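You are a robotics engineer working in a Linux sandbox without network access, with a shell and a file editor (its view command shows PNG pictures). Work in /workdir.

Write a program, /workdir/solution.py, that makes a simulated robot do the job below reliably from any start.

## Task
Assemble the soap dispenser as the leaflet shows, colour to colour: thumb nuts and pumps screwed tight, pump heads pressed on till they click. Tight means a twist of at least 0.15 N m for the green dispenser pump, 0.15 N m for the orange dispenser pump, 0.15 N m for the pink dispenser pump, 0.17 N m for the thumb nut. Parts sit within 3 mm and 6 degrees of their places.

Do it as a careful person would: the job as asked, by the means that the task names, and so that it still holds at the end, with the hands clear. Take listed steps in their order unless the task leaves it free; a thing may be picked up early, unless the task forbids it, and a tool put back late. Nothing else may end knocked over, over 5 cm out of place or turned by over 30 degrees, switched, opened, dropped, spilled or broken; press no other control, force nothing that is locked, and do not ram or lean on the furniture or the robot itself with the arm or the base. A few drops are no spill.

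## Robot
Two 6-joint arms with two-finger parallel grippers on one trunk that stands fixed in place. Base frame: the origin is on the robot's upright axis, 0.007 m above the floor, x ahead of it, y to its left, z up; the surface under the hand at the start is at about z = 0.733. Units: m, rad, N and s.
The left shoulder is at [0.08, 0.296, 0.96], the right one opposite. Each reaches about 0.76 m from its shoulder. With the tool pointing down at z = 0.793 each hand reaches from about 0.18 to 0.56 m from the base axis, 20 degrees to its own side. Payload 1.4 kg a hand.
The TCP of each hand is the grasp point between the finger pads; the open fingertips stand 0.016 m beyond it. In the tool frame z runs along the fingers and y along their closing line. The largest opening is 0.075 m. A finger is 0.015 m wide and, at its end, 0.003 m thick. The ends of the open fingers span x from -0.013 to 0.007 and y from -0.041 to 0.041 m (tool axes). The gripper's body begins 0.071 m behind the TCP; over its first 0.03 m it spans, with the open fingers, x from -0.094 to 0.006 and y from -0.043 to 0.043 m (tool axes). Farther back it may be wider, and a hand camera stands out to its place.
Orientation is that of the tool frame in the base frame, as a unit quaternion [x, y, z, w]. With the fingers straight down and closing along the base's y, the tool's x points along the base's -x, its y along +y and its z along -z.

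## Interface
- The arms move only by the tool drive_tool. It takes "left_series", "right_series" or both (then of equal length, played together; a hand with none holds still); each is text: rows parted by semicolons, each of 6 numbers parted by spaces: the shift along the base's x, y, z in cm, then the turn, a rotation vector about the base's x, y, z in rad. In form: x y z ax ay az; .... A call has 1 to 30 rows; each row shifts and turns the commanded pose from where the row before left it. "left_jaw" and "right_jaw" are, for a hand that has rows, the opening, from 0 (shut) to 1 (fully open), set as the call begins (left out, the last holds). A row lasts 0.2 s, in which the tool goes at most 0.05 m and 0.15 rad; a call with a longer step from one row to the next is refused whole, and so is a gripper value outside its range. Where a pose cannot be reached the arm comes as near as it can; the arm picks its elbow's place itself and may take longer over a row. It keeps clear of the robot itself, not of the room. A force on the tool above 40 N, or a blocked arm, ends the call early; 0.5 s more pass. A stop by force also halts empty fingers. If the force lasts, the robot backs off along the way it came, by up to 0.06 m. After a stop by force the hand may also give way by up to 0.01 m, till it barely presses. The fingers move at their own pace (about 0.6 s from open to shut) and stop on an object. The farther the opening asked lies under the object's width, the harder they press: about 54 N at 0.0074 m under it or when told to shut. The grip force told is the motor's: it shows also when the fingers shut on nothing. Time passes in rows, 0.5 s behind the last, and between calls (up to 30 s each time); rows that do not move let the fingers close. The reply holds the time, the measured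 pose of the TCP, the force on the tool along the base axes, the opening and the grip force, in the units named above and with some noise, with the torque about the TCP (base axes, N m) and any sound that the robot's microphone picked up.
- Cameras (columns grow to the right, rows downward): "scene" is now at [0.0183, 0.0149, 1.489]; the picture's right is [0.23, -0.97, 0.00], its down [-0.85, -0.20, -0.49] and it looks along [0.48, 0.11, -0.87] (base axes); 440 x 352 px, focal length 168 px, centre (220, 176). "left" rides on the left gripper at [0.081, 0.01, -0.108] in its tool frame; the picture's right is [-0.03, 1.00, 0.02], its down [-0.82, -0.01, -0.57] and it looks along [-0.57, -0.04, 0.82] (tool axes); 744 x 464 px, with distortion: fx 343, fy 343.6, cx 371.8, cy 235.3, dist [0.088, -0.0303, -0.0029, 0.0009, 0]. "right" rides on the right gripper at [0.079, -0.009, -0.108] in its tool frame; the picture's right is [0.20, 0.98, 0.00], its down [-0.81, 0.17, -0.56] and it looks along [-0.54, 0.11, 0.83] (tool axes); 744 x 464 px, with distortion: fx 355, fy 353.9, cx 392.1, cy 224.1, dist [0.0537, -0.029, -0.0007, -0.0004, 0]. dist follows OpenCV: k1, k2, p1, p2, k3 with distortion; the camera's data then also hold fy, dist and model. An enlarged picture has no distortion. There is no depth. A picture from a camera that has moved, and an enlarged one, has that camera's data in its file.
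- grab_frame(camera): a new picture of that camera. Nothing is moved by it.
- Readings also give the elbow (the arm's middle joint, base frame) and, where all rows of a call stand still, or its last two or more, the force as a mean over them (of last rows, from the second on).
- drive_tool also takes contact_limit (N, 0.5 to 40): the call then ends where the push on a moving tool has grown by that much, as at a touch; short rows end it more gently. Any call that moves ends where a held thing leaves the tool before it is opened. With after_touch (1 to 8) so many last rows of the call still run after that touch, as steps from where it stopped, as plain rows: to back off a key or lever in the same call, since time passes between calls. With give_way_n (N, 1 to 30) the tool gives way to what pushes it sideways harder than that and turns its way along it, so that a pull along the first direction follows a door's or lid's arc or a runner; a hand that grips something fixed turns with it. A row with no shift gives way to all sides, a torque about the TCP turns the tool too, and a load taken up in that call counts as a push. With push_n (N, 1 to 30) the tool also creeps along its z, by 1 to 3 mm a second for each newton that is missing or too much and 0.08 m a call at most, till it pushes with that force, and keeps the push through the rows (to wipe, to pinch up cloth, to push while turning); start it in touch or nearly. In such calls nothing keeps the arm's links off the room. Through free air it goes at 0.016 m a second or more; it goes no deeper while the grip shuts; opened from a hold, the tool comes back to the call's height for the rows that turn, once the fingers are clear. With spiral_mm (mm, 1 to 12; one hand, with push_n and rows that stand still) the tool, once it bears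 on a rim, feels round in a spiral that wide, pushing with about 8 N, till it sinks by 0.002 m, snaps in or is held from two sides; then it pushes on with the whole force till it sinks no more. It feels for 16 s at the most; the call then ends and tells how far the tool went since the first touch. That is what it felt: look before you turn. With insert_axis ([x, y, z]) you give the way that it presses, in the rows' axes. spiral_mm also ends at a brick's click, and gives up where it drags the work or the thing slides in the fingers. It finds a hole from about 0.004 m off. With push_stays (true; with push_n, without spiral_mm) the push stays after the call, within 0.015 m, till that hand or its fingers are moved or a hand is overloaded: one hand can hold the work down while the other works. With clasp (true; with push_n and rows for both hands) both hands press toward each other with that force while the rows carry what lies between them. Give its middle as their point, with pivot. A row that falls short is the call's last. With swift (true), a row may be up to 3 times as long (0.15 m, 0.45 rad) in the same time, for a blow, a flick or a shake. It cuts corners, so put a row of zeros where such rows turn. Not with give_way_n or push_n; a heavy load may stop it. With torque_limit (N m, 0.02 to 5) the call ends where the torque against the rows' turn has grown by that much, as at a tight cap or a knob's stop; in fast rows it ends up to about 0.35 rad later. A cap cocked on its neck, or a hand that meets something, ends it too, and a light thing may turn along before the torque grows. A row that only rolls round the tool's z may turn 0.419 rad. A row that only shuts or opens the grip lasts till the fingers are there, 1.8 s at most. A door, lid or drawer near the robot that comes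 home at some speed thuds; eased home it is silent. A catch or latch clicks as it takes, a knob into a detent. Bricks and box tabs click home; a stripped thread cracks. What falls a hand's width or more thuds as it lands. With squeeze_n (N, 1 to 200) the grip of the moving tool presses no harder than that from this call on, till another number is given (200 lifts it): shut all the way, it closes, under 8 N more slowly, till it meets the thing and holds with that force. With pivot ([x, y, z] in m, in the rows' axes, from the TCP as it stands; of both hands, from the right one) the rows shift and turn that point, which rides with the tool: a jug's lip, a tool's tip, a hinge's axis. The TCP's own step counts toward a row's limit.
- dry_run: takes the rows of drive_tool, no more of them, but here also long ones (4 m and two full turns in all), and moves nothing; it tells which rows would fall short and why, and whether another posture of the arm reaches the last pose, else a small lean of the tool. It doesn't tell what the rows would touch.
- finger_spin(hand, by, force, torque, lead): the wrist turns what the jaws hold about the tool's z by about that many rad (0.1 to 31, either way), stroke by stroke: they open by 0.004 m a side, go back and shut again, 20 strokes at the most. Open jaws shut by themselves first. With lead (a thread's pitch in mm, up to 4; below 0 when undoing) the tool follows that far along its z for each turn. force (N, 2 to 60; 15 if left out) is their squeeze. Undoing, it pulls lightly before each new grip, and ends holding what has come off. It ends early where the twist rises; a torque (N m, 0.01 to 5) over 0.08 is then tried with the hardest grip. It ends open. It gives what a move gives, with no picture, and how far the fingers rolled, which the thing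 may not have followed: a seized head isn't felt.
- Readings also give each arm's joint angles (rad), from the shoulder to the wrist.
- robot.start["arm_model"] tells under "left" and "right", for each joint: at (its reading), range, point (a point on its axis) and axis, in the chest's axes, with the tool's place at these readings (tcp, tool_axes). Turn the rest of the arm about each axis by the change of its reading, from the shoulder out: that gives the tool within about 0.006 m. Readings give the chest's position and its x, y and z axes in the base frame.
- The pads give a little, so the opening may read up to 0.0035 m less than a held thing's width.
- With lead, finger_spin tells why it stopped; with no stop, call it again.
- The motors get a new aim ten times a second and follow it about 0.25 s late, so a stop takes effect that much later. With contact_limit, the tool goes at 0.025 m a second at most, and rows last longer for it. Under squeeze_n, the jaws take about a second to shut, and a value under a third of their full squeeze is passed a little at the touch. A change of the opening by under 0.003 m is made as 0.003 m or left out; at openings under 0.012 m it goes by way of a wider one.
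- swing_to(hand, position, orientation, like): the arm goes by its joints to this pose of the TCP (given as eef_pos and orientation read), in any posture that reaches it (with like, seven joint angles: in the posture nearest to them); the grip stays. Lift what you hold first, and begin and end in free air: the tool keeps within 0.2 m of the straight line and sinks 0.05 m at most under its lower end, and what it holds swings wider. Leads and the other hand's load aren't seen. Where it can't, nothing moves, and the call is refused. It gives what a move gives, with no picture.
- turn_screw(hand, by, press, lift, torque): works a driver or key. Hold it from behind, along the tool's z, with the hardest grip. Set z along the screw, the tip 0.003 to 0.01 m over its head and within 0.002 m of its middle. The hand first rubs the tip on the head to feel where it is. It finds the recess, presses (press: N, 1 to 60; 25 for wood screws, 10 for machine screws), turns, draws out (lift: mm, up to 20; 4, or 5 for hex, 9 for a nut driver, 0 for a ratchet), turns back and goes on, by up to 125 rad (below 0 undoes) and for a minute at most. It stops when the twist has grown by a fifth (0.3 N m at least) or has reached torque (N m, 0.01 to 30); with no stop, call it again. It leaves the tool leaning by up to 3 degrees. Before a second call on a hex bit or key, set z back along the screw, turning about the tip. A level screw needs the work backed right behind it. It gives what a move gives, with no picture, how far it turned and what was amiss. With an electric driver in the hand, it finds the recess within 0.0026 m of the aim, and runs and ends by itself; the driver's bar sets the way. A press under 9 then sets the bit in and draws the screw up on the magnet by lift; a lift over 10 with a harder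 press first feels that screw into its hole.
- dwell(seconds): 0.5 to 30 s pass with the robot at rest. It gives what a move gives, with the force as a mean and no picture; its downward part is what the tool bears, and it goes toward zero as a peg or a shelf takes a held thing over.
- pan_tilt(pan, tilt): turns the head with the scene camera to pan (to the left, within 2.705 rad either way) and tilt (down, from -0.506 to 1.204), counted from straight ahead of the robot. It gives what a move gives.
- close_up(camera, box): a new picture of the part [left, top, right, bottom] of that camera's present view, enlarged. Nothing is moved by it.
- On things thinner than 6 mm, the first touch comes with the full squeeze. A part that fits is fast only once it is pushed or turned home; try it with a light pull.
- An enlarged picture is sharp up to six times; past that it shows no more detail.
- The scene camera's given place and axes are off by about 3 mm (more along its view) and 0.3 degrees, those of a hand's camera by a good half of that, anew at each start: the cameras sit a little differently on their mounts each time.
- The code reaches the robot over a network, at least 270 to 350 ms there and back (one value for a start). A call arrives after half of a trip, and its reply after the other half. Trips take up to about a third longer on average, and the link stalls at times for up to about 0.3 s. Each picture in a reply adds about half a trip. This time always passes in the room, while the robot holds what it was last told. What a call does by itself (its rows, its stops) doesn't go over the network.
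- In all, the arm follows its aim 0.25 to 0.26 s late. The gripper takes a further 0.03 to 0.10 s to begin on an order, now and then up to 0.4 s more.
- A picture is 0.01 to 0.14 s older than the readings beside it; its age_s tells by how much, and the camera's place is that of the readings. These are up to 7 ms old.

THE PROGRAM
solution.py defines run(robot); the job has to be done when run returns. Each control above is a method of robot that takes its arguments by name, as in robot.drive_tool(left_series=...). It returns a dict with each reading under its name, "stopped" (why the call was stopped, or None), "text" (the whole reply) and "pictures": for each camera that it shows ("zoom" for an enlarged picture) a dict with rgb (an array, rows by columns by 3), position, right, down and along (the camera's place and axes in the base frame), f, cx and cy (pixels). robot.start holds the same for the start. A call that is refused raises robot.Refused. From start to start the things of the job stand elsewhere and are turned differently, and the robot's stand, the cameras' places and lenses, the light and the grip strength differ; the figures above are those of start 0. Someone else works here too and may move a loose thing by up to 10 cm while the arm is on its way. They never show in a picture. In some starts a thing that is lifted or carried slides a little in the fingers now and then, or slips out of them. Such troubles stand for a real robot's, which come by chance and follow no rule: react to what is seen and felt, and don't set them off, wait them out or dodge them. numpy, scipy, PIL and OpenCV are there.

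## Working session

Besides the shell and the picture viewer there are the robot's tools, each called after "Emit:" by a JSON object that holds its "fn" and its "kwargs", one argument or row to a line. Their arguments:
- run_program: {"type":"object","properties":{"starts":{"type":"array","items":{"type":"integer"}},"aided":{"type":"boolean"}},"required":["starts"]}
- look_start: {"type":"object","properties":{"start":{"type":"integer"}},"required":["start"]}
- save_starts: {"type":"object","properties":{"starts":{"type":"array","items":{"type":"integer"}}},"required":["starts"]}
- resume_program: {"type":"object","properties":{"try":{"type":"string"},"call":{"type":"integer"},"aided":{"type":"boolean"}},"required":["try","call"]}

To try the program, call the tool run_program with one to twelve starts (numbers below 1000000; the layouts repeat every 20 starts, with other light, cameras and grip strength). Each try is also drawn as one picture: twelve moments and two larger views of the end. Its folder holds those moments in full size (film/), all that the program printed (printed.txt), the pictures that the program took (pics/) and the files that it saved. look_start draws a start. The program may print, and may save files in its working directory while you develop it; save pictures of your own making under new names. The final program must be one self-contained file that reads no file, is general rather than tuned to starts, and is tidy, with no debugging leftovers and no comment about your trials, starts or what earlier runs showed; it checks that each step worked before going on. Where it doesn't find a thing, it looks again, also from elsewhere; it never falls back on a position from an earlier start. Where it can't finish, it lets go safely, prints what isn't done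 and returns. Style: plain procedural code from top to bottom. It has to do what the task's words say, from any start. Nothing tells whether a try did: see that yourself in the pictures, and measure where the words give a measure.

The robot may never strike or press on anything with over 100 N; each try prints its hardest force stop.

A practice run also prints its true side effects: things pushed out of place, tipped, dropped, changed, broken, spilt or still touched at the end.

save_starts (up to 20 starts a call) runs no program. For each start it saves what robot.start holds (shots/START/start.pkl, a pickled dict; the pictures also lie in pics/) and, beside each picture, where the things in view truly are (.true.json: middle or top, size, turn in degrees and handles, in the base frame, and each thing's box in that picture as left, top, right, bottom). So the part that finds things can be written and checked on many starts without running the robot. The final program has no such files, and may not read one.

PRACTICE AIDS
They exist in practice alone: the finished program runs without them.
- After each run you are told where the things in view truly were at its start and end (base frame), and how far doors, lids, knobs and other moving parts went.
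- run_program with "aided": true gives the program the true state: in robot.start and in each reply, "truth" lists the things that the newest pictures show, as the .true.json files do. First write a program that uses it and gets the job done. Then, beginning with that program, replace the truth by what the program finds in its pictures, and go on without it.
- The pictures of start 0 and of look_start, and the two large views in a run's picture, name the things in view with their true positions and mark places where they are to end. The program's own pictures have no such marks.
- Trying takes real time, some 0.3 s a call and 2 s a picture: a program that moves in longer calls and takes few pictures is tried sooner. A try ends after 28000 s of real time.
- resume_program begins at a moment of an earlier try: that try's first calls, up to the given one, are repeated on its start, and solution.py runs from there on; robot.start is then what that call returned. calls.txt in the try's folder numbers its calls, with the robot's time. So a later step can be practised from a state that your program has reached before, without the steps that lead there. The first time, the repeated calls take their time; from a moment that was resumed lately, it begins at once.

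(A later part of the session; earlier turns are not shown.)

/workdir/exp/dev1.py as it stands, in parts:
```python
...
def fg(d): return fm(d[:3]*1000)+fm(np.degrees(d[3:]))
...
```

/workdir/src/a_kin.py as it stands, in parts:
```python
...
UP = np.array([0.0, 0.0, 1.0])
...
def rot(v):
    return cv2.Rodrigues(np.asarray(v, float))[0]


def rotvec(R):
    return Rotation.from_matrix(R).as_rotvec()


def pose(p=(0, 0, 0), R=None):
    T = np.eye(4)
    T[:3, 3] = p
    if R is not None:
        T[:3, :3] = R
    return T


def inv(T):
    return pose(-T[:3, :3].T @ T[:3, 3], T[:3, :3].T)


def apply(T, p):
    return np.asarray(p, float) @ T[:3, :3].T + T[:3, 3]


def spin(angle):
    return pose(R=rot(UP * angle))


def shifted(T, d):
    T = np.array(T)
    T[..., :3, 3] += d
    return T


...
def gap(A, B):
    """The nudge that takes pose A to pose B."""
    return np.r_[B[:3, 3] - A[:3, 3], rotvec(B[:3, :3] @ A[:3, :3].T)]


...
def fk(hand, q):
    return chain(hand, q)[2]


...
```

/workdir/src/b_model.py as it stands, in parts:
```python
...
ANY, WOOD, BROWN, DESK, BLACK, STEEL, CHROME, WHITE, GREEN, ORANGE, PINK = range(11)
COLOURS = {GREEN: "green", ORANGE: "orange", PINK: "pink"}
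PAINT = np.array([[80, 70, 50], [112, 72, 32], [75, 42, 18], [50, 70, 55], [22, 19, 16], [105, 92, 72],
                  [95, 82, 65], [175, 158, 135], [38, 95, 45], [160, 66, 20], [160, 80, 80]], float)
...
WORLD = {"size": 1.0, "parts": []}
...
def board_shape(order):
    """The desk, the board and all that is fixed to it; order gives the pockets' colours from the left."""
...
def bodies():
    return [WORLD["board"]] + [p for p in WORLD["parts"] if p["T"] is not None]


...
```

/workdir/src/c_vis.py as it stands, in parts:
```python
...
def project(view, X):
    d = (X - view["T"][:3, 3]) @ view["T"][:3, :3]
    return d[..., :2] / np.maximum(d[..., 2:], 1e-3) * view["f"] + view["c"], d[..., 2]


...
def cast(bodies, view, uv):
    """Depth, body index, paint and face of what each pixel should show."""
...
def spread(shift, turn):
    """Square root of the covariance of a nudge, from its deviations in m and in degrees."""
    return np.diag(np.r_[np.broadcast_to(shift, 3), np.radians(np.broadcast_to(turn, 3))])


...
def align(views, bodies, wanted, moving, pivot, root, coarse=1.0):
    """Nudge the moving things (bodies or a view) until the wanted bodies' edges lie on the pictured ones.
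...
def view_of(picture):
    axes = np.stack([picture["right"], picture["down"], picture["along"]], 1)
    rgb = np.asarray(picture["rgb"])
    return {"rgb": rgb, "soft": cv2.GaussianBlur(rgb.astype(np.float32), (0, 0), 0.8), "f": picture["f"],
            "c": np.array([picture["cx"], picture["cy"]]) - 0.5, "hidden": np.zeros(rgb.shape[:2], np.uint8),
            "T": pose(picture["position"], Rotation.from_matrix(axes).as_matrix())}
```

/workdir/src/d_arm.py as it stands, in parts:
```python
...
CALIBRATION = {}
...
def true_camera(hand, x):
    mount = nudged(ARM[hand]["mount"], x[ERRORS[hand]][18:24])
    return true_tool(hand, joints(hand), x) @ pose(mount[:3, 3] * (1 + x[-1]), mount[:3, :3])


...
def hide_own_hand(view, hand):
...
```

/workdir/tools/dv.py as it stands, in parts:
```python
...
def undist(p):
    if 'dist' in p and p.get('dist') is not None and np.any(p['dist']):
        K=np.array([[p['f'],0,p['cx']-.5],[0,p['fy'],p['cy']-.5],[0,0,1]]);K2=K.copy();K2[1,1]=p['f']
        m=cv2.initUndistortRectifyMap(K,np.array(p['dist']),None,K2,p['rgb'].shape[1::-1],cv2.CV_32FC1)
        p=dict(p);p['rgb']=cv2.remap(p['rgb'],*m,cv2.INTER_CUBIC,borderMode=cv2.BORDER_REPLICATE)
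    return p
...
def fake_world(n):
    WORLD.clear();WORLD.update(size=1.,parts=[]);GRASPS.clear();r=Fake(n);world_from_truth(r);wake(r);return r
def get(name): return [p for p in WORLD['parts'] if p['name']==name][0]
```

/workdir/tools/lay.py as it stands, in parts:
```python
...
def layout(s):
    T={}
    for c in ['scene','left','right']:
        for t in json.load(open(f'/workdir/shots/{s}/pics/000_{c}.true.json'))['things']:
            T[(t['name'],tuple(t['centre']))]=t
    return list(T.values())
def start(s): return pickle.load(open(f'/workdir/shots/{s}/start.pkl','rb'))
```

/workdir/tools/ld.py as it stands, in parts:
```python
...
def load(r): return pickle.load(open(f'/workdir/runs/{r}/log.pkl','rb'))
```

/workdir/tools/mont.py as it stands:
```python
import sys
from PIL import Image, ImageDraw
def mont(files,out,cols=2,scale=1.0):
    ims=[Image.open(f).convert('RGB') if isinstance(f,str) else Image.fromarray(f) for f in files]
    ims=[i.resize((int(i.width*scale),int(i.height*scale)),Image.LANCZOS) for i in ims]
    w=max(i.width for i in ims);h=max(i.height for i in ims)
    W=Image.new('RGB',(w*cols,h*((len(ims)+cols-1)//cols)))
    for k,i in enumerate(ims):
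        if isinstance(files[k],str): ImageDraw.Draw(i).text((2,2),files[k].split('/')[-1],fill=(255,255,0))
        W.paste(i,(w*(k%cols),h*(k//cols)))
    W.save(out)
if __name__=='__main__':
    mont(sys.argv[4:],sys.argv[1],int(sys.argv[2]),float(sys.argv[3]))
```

```bash
cd /workdir
cat tools/ld.py tools/dv.py tools/lay.py; cat exp/e1.py | head -40; python3 - <<'E'
import sys; sys.path.insert(0,'/workdir/tools')
from ld import load
L,P,s=load('006_start2')
for p in P[:10]: print({k:(v.shape if k=='rgb' else v) for k,v in p.items() if k in('rgb','f','cx','cy','what','box')})
E
```

```text
import pickle,sys,numpy as np,cv2
sys.path.insert(0,'/workdir');sys.path.insert(0,'/workdir/tools')
from mont import mont
from lay import *
np.set_printoptions(precision=4,suppress=True,linewidth=160)
def load(r): return pickle.load(open(f'/workdir/runs/{r}/log.pkl','rb'))
from ld import *
import glob,time
from ortho import trueB
exec(''.join(open(f).read() for f in sorted(glob.glob('/workdir/src/*.py'))))
def undist(p):
    if 'dist' in p and p.get('dist') is not None and np.any(p['dist']):
        K=np.array([[p['f'],0,p['cx']-.5],[0,p['fy'],p['cy']-.5],[0,0,1]]);K2=K.copy();K2[1,1]=p['f']
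        m=cv2.initUndistortRectifyMap(K,np.array(p['dist']),None,K2,p['rgb'].shape[1::-1],cv2.CV_32FC1)
        p=dict(p);p['rgb']=cv2.remap(p['rgb'],*m,cv2.INTER_CUBIC,borderMode=cv2.BORDER_REPLICATE)
    return p
def draw(view,bodies,wanted=None,s=2,crop=None):
    im=cv2.resize((255*(view['rgb']/255.)**.7).astype(np.uint8),None,fx=s,fy=s,interpolation=cv2.INTER_CUBIC)
    e=expected_edges(view,bodies,range(len(bodies)) if wanted is None else wanted,5)
    if len(e['owner']):
        uv=project(view,placed(e,bodies))[0]
        o,w=candidates(*profiles(view,e,uv,6));ok=(w/(1+o**2)**2).max(1)>.08
        for u,k in zip(uv,ok): cv2.circle(im,tuple(np.round(((u+.5)*s-.5)*16).astype(int).tolist()),10,(0,255,255) if k else (255,0,0),-1,cv2.LINE_AA,4)
    if crop is not None:
        u=project(view,crop[0])[0]*s; im=cv2.getRectSubPix(im,(crop[1],crop[1]),(float(round(u[0]))+.5,float(round(u[1]))+.5))
    return im
exec(open('/workdir/exp/dev1.py').read())
class Fake:
    def __init__(s,n): s.start=start(n);s.start['truth']=layout(n%20)
def fake_world(n):
    WORLD.clear();WORLD.update(size=1.,parts=[]);GRASPS.clear();r=Fake(n);world_from_truth(r);wake(r);return r
def get(name): return [p for p in WORLD['parts'] if p['name']==name][0]
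import json, numpy as np, pickle
def layout(s):
    T={}
    for c in ['scene','left','right']:
        for t in json.load(open(f'/workdir/shots/{s}/pics/000_{c}.true.json'))['things']:
            T[(t['name'],tuple(t['centre']))]=t
    return list(T.values())
def start(s): return pickle.load(open(f'/workdir/shots/{s}/start.pkl','rb'))

def run(robot):
    begin(robot); t0=time.time()
    tr={t['name']:t for t in robot.start['truth']}
    b=tr['dispenser board'];hd=tr['dispenser holder']
    B=pose(b['centre'][:2]+[hd['foot_top_z'][0]],rot(UP*np.radians(b['yaw'])))
    park={'left':np.array([1.1,-.2,.3,1.3,0,0]),'right':np.array([-.7,-.2,.3,1.3,0,0])}
    for h in HANDS: goq(robot,h,park[h])
    c=B[:3,3]-robot.start['pictures']['scene']['position']
    robot.pan_tilt(pan=float(np.arctan2(c[1],c[0])),tilt=float(np.arctan2(-c[2],np.hypot(c[0],c[1]))))
    p=snap(robot,'scene')
    def px(p,X):
        d=X-p['position'];z=d@p['along'];return np.array([p['cx']+p['f']*d@p['right']/z,p['cy']+p['f']*d@p['down']/z])
    def zoom(cam,p,X,z):
        u=px(p,X);s=np.array(p['rgb'].shape[1::-1]);w=s/z/2;u=np.clip(u,w,s-w)
        return snap(robot,cam,np.r_[u-w,u+w])
    zoom('scene',p,B[:3,3],2)
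    for x in (-.28,-.1,.08,.24):
        for y in (-.08,.1): zoom('scene',p,apply(B,[x,y,0]),6)
    print('scene',time.time()-t0)
    rng=np.random.default_rng(1)
    for h in HANDS:
        n=0
        while n<12:
            X=apply(B,[rng.uniform(-.2,.22),rng.uniform(-.12,.06),rng.uniform(.15,.19)])
            d=X-ARM_BASE[h];lean=rng.uniform(-.1,.9)
            T=pose(X+UP*max(0,lean-.5)*.1,tool_axes(np.arctan2(d[1],d[0])+rng.uniform(-1.5,1.5),lean))
            q,room=ik(h,T)
            ray=T[:3,:3]@[-.45,0,.89];C=apply(T,[.08,0,-.11]);hit=apply(inv(B),C+ray*(B[2,3]-C[2])/ray[2])
            if room<.1 or abs(hit[0])>.3 or abs(hit[1])>.2 or apply(inv(B),chain(h,q)[0][3:])[:,1].max()>.16: continue
            goq(robot,h,q); send(robot,h,[ARM[h]['cmd']]); snap(robot,h); n+=1
        goq(robot,h,park[h])
    print('done',time.time()-t0)
    end(robot)
{'f': 197.6, 'cx': 220.0, 'cy': 176.0, 'rgb': (352, 440, 3), 'box': None}
{'f': 395.2, 'cx': 223.4, 'cy': 177.0, 'rgb': (352, 440, 3), 'box': array([108.2656,  87.5276, 328.2656, 263.5276])}
{'f': 1184.9, 'cx': 495.5, 'cy': -166.1, 'rgb': (352, 440, 3), 'box': array([137.4137, 203.7281, 210.747 , 262.3948])}
{'f': 1184.5, 'cx': 647.4, 'cy': 40.5, 'rgb': (352, 440, 3), 'box': array([112.0186, 169.2641, 185.352 , 227.9308])}
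{'f': 1184.9, 'cx': 267.1, 'cy': 13.8, 'rgb': (352, 440, 3), 'box': array([175.4775, 173.6966, 248.8108, 232.3632])}
{'f': 1186.1, 'cx': 427.4, 'cy': 191.6, 'rgb': (352, 440, 3), 'box': array([148.768 , 144.0762, 222.1014, 202.7429])}
{'f': 1184.9, 'cx': 71.0, 'cy': 168.5, 'rgb': (352, 440, 3), 'box': array([208.1633, 147.9081, 281.4967, 206.5748])}
{'f': 1184.5, 'cx': 235.6, 'cy': 322.9, 'rgb': (352, 440, 3), 'box': array([180.719 , 122.1772, 254.0523, 180.8439])}
{'f': 1186.1, 'cx': -81.6, 'cy': 288.9, 'rgb': (352, 440, 3), 'box': array([233.5696, 127.8631, 306.9029, 186.5298])}
{'f': 1186.1, 'cx': 85.2, 'cy': 426.3, 'rgb': (352, 440, 3), 'box': array([205.8096, 104.9802, 279.1429, 163.6469])}
```

```bash
cd /workdir; cat > /tmp/a.py <<'E'
import sys; sys.path.insert(0,'/workdir/tools')
from ld import *
L,P,s=load('006_start2')
F=1185;cx,cy=700,430
im=np.zeros((960,1230,3),np.uint8)
for p in P[2:10]:
    k=F/p['f'];M=np.array([[k,0,cx-k*p['cx']],[0,k,cy-k*p['cy']]])
    cv2.warpAffine(p['rgb'],M,im.shape[1::-1],im,borderMode=cv2.BORDER_TRANSPARENT)
cv2.imwrite('/tmp/m.png',im[...,::-1])
E
python3 /tmp/a.py; python3 tools/mont.py /tmp/m2.png 5 0.6 shots/{0,1,3,5,8,9,12,15,17,19,20,22,24,39,58}/pics/000_scene.png
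```

```text
(no output)
```

View /tmp/m.png

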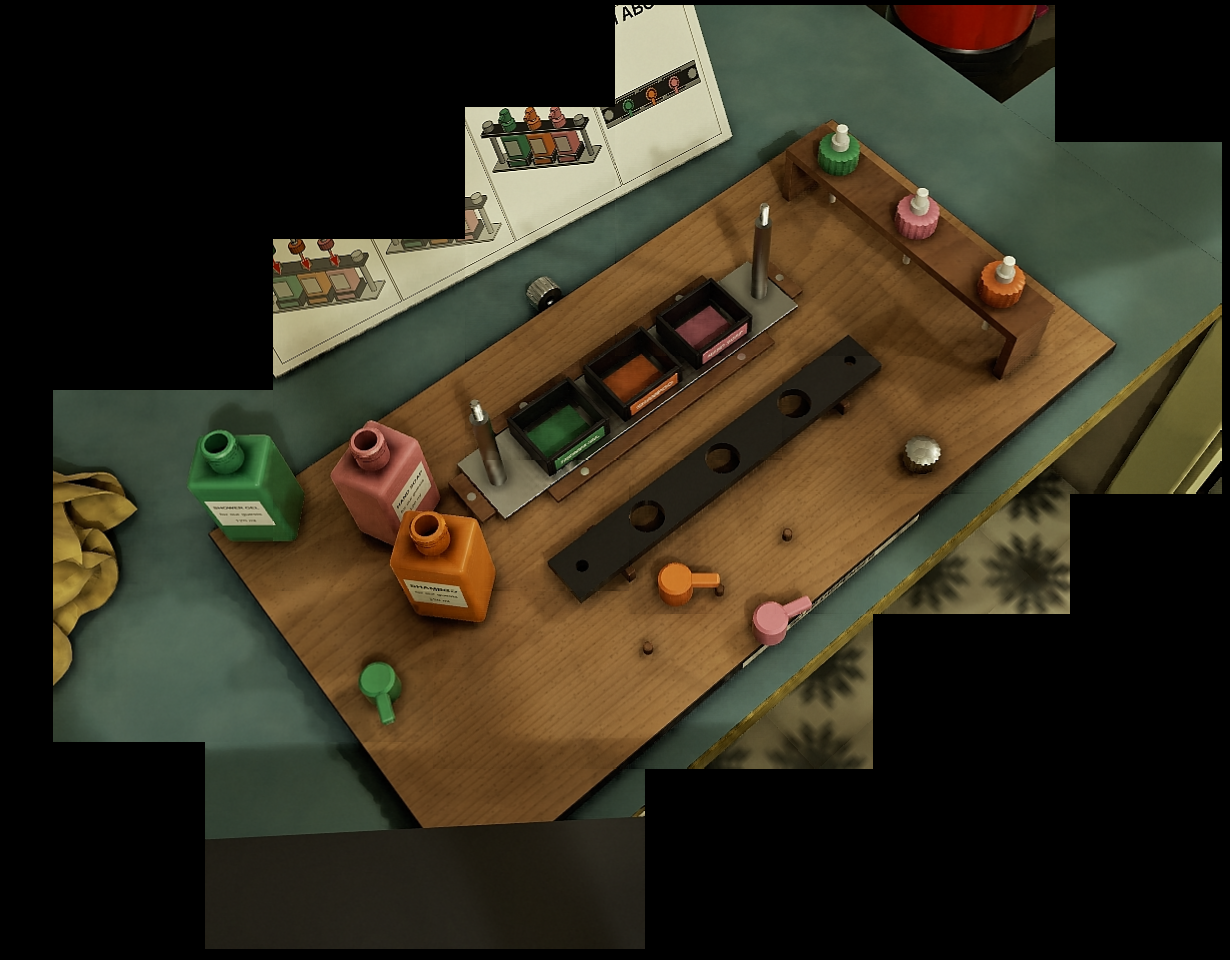

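View /tmp/m2.png

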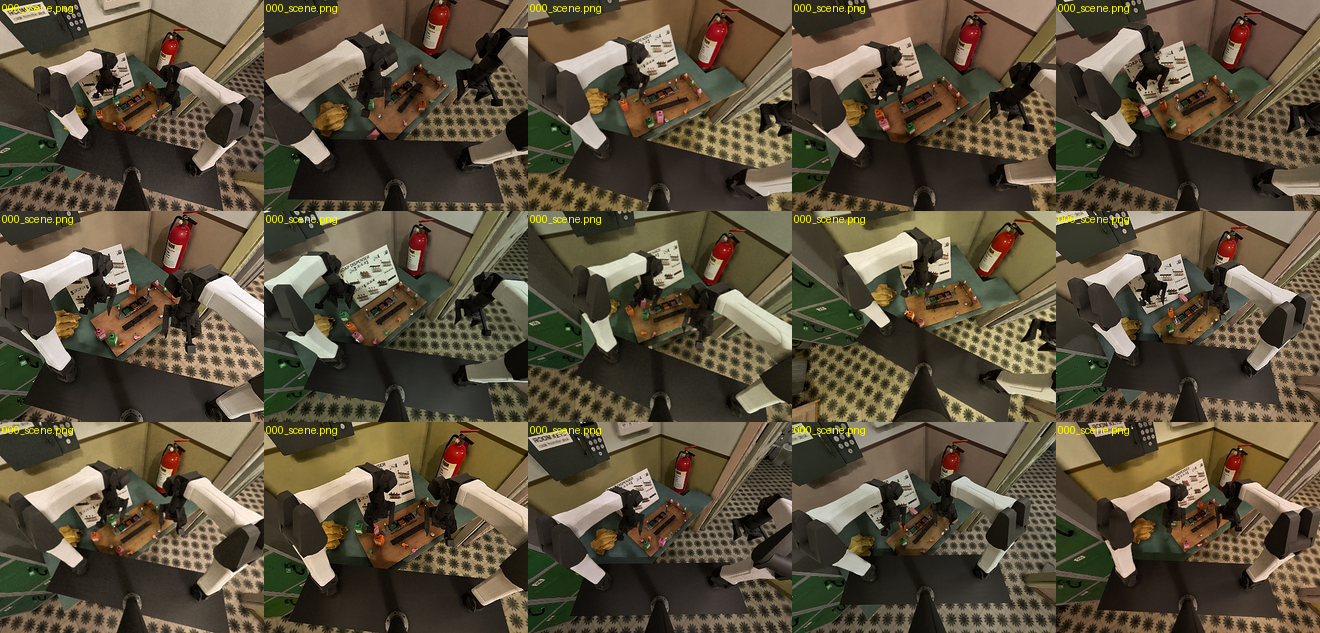

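```bash
cd /workdir
cat > src/f_find.py <<'E'


# ---------------------------------------------------------------- finding the board

# One camera can't tell size from distance: the board is put at this height, and the arms then find the scale.
BOARD_HEIGHT = 0.75
WORK_AREA = np.array([[-0.43, -0.24], [0.38, 0.19]])


def set_size(size, order=tuple(COLOURS)):
    WORLD.update(size=size, order=order)
    WORLD["board"] = {"T": np.eye(4), "shape": board_shape(order), "landmark": True}


def board_guesses(view):
    """The board's two likeliest poses in the base frame, from matching its plan with the picture laid flat."""
    step, reach = 0.008, 48
    ground = np.dstack(np.meshgrid(np.arange(-0.2, 1.2, step), np.arange(-0.85, 0.85, step), BOARD_HEIGHT))
    flat = cv2.remap(view["soft"], project(view, ground)[0].astype(np.float32), None, cv2.INTER_LINEAR) + 8
    redness = np.log(flat[..., 0] / flat[..., 1])
    redness = np.clip(redness - np.median(redness[flat[..., 1] > 8]), -0.3, 0.3)
    around = np.dstack(np.meshgrid(*[np.arange(-reach, reach + 1) * step] * 2, 0))
    guesses = []
    for yaw in np.radians(np.arange(0, 180, 3)):
        x, y, _ = np.abs(around @ rot(UP * yaw)).T
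        inside, margin = (x < 0.28) & (y < 0.145), (x < 0.33) & (y < 0.18)
        plan = (inside / inside.sum() - (margin & ~inside) / (margin & ~inside).sum()).T
        _, score, _, (column, row) = cv2.minMaxLoc(cv2.matchTemplate(redness, plan.astype(np.float32), cv2.TM_CCORR))
        guesses.append((score, yaw, ground[row + reach, column + reach]))
    _, yaw, middle = max(guesses, key=lambda guess: guess[0])
    return [pose(middle) @ spin(yaw + flip) @ pose([0, 0.054, 0]) for flip in (0, np.pi)]


def fit_board(view):
    """Tie the world frame to the board in a head picture; returns the share of its edges that were found."""
    given, fits = view["T"], []
    set_size(0.975, (ANY,) * 3)
    for guess in board_guesses(view):
        trial = dict(view, T=inv(guess) @ given)
        away = np.r_[0.04 * trial["T"][:3, 3], 0, 0, 0]
        for doubt in (1, 0.3):
            fit = align([trial], [WORLD["board"]], [0], [trial], np.zeros(3),
                        np.c_[spread([0.012 * doubt, 0.012 * doubt, 0], [0.3, 0.3, 3 * doubt]), away * doubt])
        fits.append((fit["score"], fit["found"], trial["T"]))
    _, found, eye = max(fits, key=lambda fit: fit[0])
    factor = (given[2, 3] - BOARD_HEIGHT) / eye[2, 3]
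    eye[:3, 3] *= factor
    base = spin(rotvec(eye[:3, :3] @ given[:3, :3].T)[2])
    WORLD.update(eye=eye, base=shifted(base, eye[:3, 3] - apply(base, given[:3, 3])))
    set_size(0.975 * factor, WORLD["order"])
    return found
E
cat > /tmp/a.py <<'E'
import sys; sys.path.insert(0,'/workdir/tools')
from dv import *
for n in list(range(26))+[38,39,58,1018]:
    r=fake_world(n);M=WORLD['true'];k=WORLD['size'];WORLD['parts']=[]
    v=view_of(r.start['pictures']['scene']);t=time.time()
    g=min((gap(np.eye(4),M@G) for G in board_guesses(v)),key=lambda d:abs(d[5]))
    f=fit_board(v)
    print(n,fg(g)[:60],'| %.2f k %.3f/%.3f'%(f,WORLD['size'],k),fg(gap(inv(M),inv(WORLD['base']))),'%.1f'%(time.time()-t))
E
python3 /tmp/a.py
```

```text
0 [-4.2 0.5 4. ][ 0. 0. -1.] | 0.70 k 1.008/1.022 [-3.3 0.5 4. ][ 0. 0. -0.2] 0.4
1 [ 2.2 5.1 -9. ][0. 0. 2.] | 0.67 k 0.976/0.971 [ 6.4 1.1 -9. ][ 0. 0. -0.3] 0.4
2 [-22.7 5. -13. ][0. 0. 1.] | 0.73 k 1.029/1.024 [ 2. 3.7 -13. ][0. 0. 0.1] 0.4
3 [-4.5 5.6 -7. ][0. 0. 0.] | 0.72 k 1.000/1.002 [-0.4 7.8 -7. ][0. 0. 0.1] 0.4
4 [-15.4 10.4 -10. ][0. 0. 2.] | 0.58 k 0.983/0.978 [ 5. 8.3 -10. ][0. 0. 0.1] 0.4
5 [-0.1 1.6 0. ][0. 0. 1.] | 0.73 k 0.990/0.998 [-2.5 -2.6 0. ][0. 0. 0.2] 0.4
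6 [ 6.5 -1.6 -3. ][0. 0. 0.] | 0.72 k 1.020/1.024 [ 3.4 -1.9 -3. ][ 0. 0. -0.1] 0.4
7 [-15.6 -5.2 4. ][0. 0. 2.] | 0.72 k 1.008/1.024 [-7.4 2.4 4. ][ 0. 0. -0.3] 0.4
8 [ 10.5 8. -10. ][ 0. 0. -1.] | 0.72 k 1.015/1.009 [ 5.1 1.5 -10. ][ 0. 0. -0.3] 0.4
9 [-19.8 0.6 3. ][ 0. 0. -0.] | 0.69 k 0.987/0.998 [-4.7 2.1 3. ][0. 0. 0.] 0.4
10 [-9.7 7.3 -6. ][0. 0. 1.] | 0.72 k 0.963/0.958 [ 4.2 1.7 -6. ][0. 0. 0.2] 0.4
11 [-10.5 1.6 -8. ][0. 0. 1.] | 0.72 k 1.030/1.024 [ 7.8 1.3 -8. ][ 0. 0. -0.2] 0.4
12 [17.6 11.6 -9. ][ 0. 0. -0.] | 0.71 k 1.029/1.024 [ 9.3 6.4 -9. ][ 0. 0. -0.4] 0.4
13 [-11.6 -3.3 -6. ][0. 0. 1.] | 0.63 k 1.021/1.024 [ 3.5 -2.9 -6. ][ 0. 0. -0.1] 0.4
14 [ 2.5 3.1 -10. ][0. 0. 1.] | 0.75 k 0.953/0.946 [ 2.5 -0.1 -10. ][0. 0. 0.5] 0.4
15 [-8.6 4.2 -1. ][0. 0. 2.] | 0.65 k 0.969/0.976 [-2.1 1.8 -1. ][0. 0. 0.] 0.4
16 [-7.6 5.2 -9. ][0. 0. 2.] | 0.70 k 0.966/0.962 [ 0.7 7.8 -9. ][0. 0. 0.3] 0.4
17 [-11.3 1.8 -4. ][0. 0. 2.] | 0.70 k 0.949/0.960 [-2.5 5.5 -4. ][0. 0. 0.3] 0.4
18 [0.9 4.3 6. ][0. 0. 1.] | 0.71 k 0.915/0.929 [-1.8 0.8 6. ][0. 0. 0.5] 0.4
19 [ 2.1 2.3 -6. ][ 0. 0. -2.] | 0.67 k 0.953/0.953 [-1.1 -3.6 -6. ][ 0. 0. -0.] 0.4
20 [-10.3 -4.8 4. ][ 0. 0. -1.] | 0.67 k 1.010/1.022 [-7. -0.8 4. ][ 0. 0. -0.2] 0.4
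21 [ 2.2 5.1 -9. ][0. 0. 2.] | 0.70 k 0.964/0.971 [ 3. -3. -9.][ 0. 0. -0.4] 0.4
22 [-19.2 -0. -13. ][0. 0. 4.] | 0.72 k 1.042/1.024 [ 7.9 -2. -13. ][0. 0. 0.3] 0.4
23 [-4.5 5.6 -7. ][0. 0. 0.] | 0.75 k 1.009/1.002 [ 5. 3.4 -7. ][ 0. 0. -0.2] 0.4
24 [ 7.2 10. -10. ][0. 0. 2.] | 0.77 k 0.981/0.978 [ 13. 1.7 -10. ][0. 0. 0.2] 0.4
25 [-11.4 0.8 0. ][0. 0. 1.] | 0.70 k 0.987/0.998 [-1.3 -1.1 -0. ][0. 0. 0.] 0.4
38 [-21.6 1.6 6. ][0. 0. 1.] | 0.63 k 0.911/0.929 [-8.4 0.1 6. ][0. 0. 0.4] 0.4
39 [10.6 2.6 -6. ][0. 0. 1.] | 0.65 k 0.949/0.953 [-0.9 -4.4 -6. ][0. 0. 0.5] 0.4
58 [ 5.8 10.7 6. ][0. 0. 1.] | 0.64 k 0.914/0.929 [0.9 1.3 6. ][0. 0. 0.4] 0.4
1018 [-10.4 3. 6. ][0. 0. 1.] | 0.59 k 0.919/0.929 [-1.7 1.2 6. ][0. 0. 0.7] 0.4
```

```bash
cd /workdir; sed -i 's/^BOARD_HEIGHT = 0.75$/BOARD_HEIGHT = 0.755/' src/f_find.py; cat > /tmp/a.py <<'E'
import sys; sys.path.insert(0,'/workdir/tools')
from dv import *
rows=[]
for n in list(range(26))+[38,39,58,1018]:
    r=fake_world(n);M=WORLD['true']
    up=[t['name'] for t in layout(n%20) if t.get('tilt',0)<5]
    WORLD['parts']=[p for p in WORLD['parts'] if p['kind']!='bottle' or p['name'].replace(' ',' dispenser ') in up]
    for c in ('scene','left','right'):
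        v=view_of(undist(r.start['pictures'][c]));v['T']=M@v['T']
        if c!='scene':
            v['T']=true_camera(c,CALIBRATION['x']);hide_own_hand(v,c)
        f=align([v],bodies(),[0],[v],v['T'][:3,3],spread(.003,.3) if c=='scene' else spread(.012,3))
        if f['found']<.55 or f['count']<200: continue
        h,w=v['hidden'].shape;s=1 if c=='scene' else 3
        uv=np.dstack(np.meshgrid(np.arange(0,w,s),np.arange(0,h,s)));d,o,p,fa=cast(bodies(),v,uv.reshape(-1,2));p=p.reshape(uv.shape[:2])
        out=[]
        for P in (WOOD,DESK,STEEL,GREEN,ORANGE,PINK):
            m=(cv2.erode((p==P).astype(np.uint8),np.ones((3,3)))>0)&(v['hidden'][::s,::s]==0)
            out.append(np.median(v['rgb'][::s,::s][m],0) if m.sum()>8 else [np.nan]*3)
        rows.append((n,c,np.array(out)))
A=np.array([r[2] for r in rows]);L=np.log(A+6);U=np.stack([L[...,0]-L[...,1],L[...,1]-L[...,2],L[...,:2].mean(-1)],-1)
np.set_printoptions(precision=2)
print(len(A));print('abs\n',np.c_[np.nanmedian(A,0),np.nanmedian(U,0),np.nanstd(U,0)])
V=U-U[:,:1];print('rel wood\n',np.c_[np.nanmedian(V,0),np.nanstd(V,0),np.nanpercentile(V,3,0),np.nanpercentile(V,97,0)])
im=np.full((600,1400,3),255,np.uint8)
for j,W in enumerate((U,V+np.nanmedian(U[:,0],0))):
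  for w in W:
    for u,P in zip(w,(WOOD,DESK,STEEL,GREEN,ORANGE,PINK)):
        if np.isfinite(u).all(): cv2.circle(im,(int(350+700*j+250*u[0]),int(500-280*u[1])),4,(PAINT[P][::-1]*1.4).tolist(),-1)
cv2.imwrite('/tmp/m.png',im)
E
python3 /tmp/a.py
```

```text
88
abs
 [[112.    76.    41.     0.37   0.57   4.58   0.06   0.09   0.13]
 [ 52.5   60.5   46.    -0.13   0.23   4.12   0.09   0.1    0.29]
 [ 85.25  76.25  61.     0.11   0.22   4.47   0.05   0.08   0.19]
 [ 36.    65.    29.    -0.54   0.68   4.     0.24   0.14   0.28]
 [138.    60.    16.     0.75   0.98   4.58   0.13   0.34   0.33]
 [125.    61.    61.     0.64   0.02   4.53   0.12   0.16   0.33]]
rel wood
 [[ 0.    0.    0.    0.    0.    0.    0.    0.    0.    0.    0.    0.  ]
 [-0.5  -0.33 -0.49  0.09  0.11  0.22 -0.61 -0.56 -0.96 -0.28 -0.12 -0.16]
 [-0.26 -0.34 -0.16  0.04  0.09  0.18 -0.32 -0.49 -0.47 -0.19 -0.21  0.23]
 [-0.92  0.11 -0.6   0.24  0.15  0.28 -1.07 -0.2  -1.13 -0.2   0.37 -0.16]
 [ 0.38  0.44  0.01  0.12  0.31  0.34  0.16  0.   -0.98  0.59  1.08  0.31]
 [ 0.27 -0.54 -0.05  0.11  0.15  0.3   0.01 -0.66 -0.89  0.42 -0.3   0.32]]
```

View /tmp/m.png

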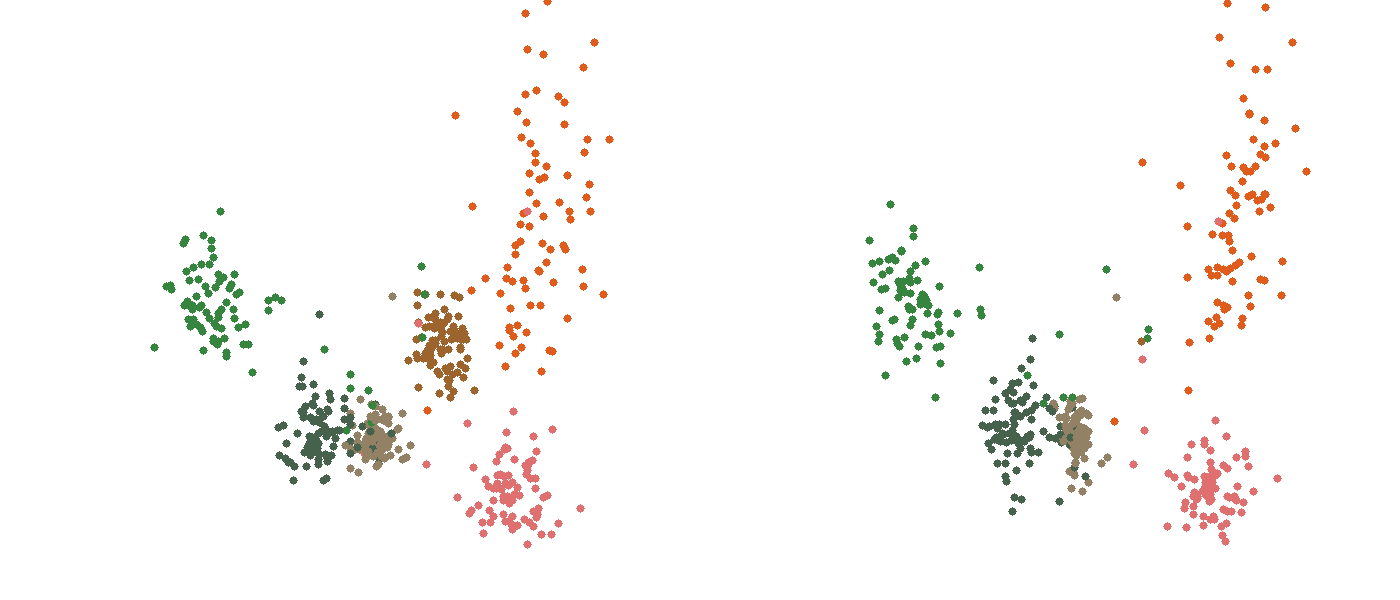

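```bash
cd /workdir; cat > /tmp/a.py <<'E'
import sys; sys.path.insert(0,'/workdir/tools')
from dv import *
ims=[]
for r in ('007_start2','007_start18'):
    L,P,s=load(r)
    print(r,[(i,p.get('what')) for i,p in enumerate(P) if 'nut' in str(p.get('what'))])
    for i,p in enumerate(P):
        if 'nut' in str(p.get('what')): ims+=[P[i-1]['rgb'],p['rgb']]
ims=[cv2.resize(i,(372,232),interpolation=cv2.INTER_AREA) for i in ims][:16]
while len(ims)%4: ims.append(ims[0]*0)
cv2.imwrite('/tmp/m.png',np.vstack([np.hstack(ims[i:i+4]) for i in range(0,len(ims),4)])[...,::-1])
E
python3 /tmp/a.py
```

```text
007_start2 [(11, 'thumb nut'), (22, 'thumb nut'), (27, 'thumb nut'), (36, 'thumb nut'), (39, 'thumb nut'), (47, 'thumb nut'), (80, 'thumb nut'), (85, 'thumb nut'), (87, 'thumb nut'), (101, 'thumb nut'), (138, 'thumb nut')]
007_start18 [(10, 'thumb nut'), (23, 'thumb nut'), (26, 'thumb nut'), (32, 'thumb nut'), (37, 'thumb nut'), (48, 'thumb nut'), (54, 'thumb nut'), (62, 'thumb nut'), (77, 'thumb nut'), (85, 'thumb nut'), (94, 'thumb nut'), (106, 'thumb nut'), (115, 'thumb nut'), (120, 'thumb nut'), (130, 'thumb nut'), (144, 'thumb nut')]
```

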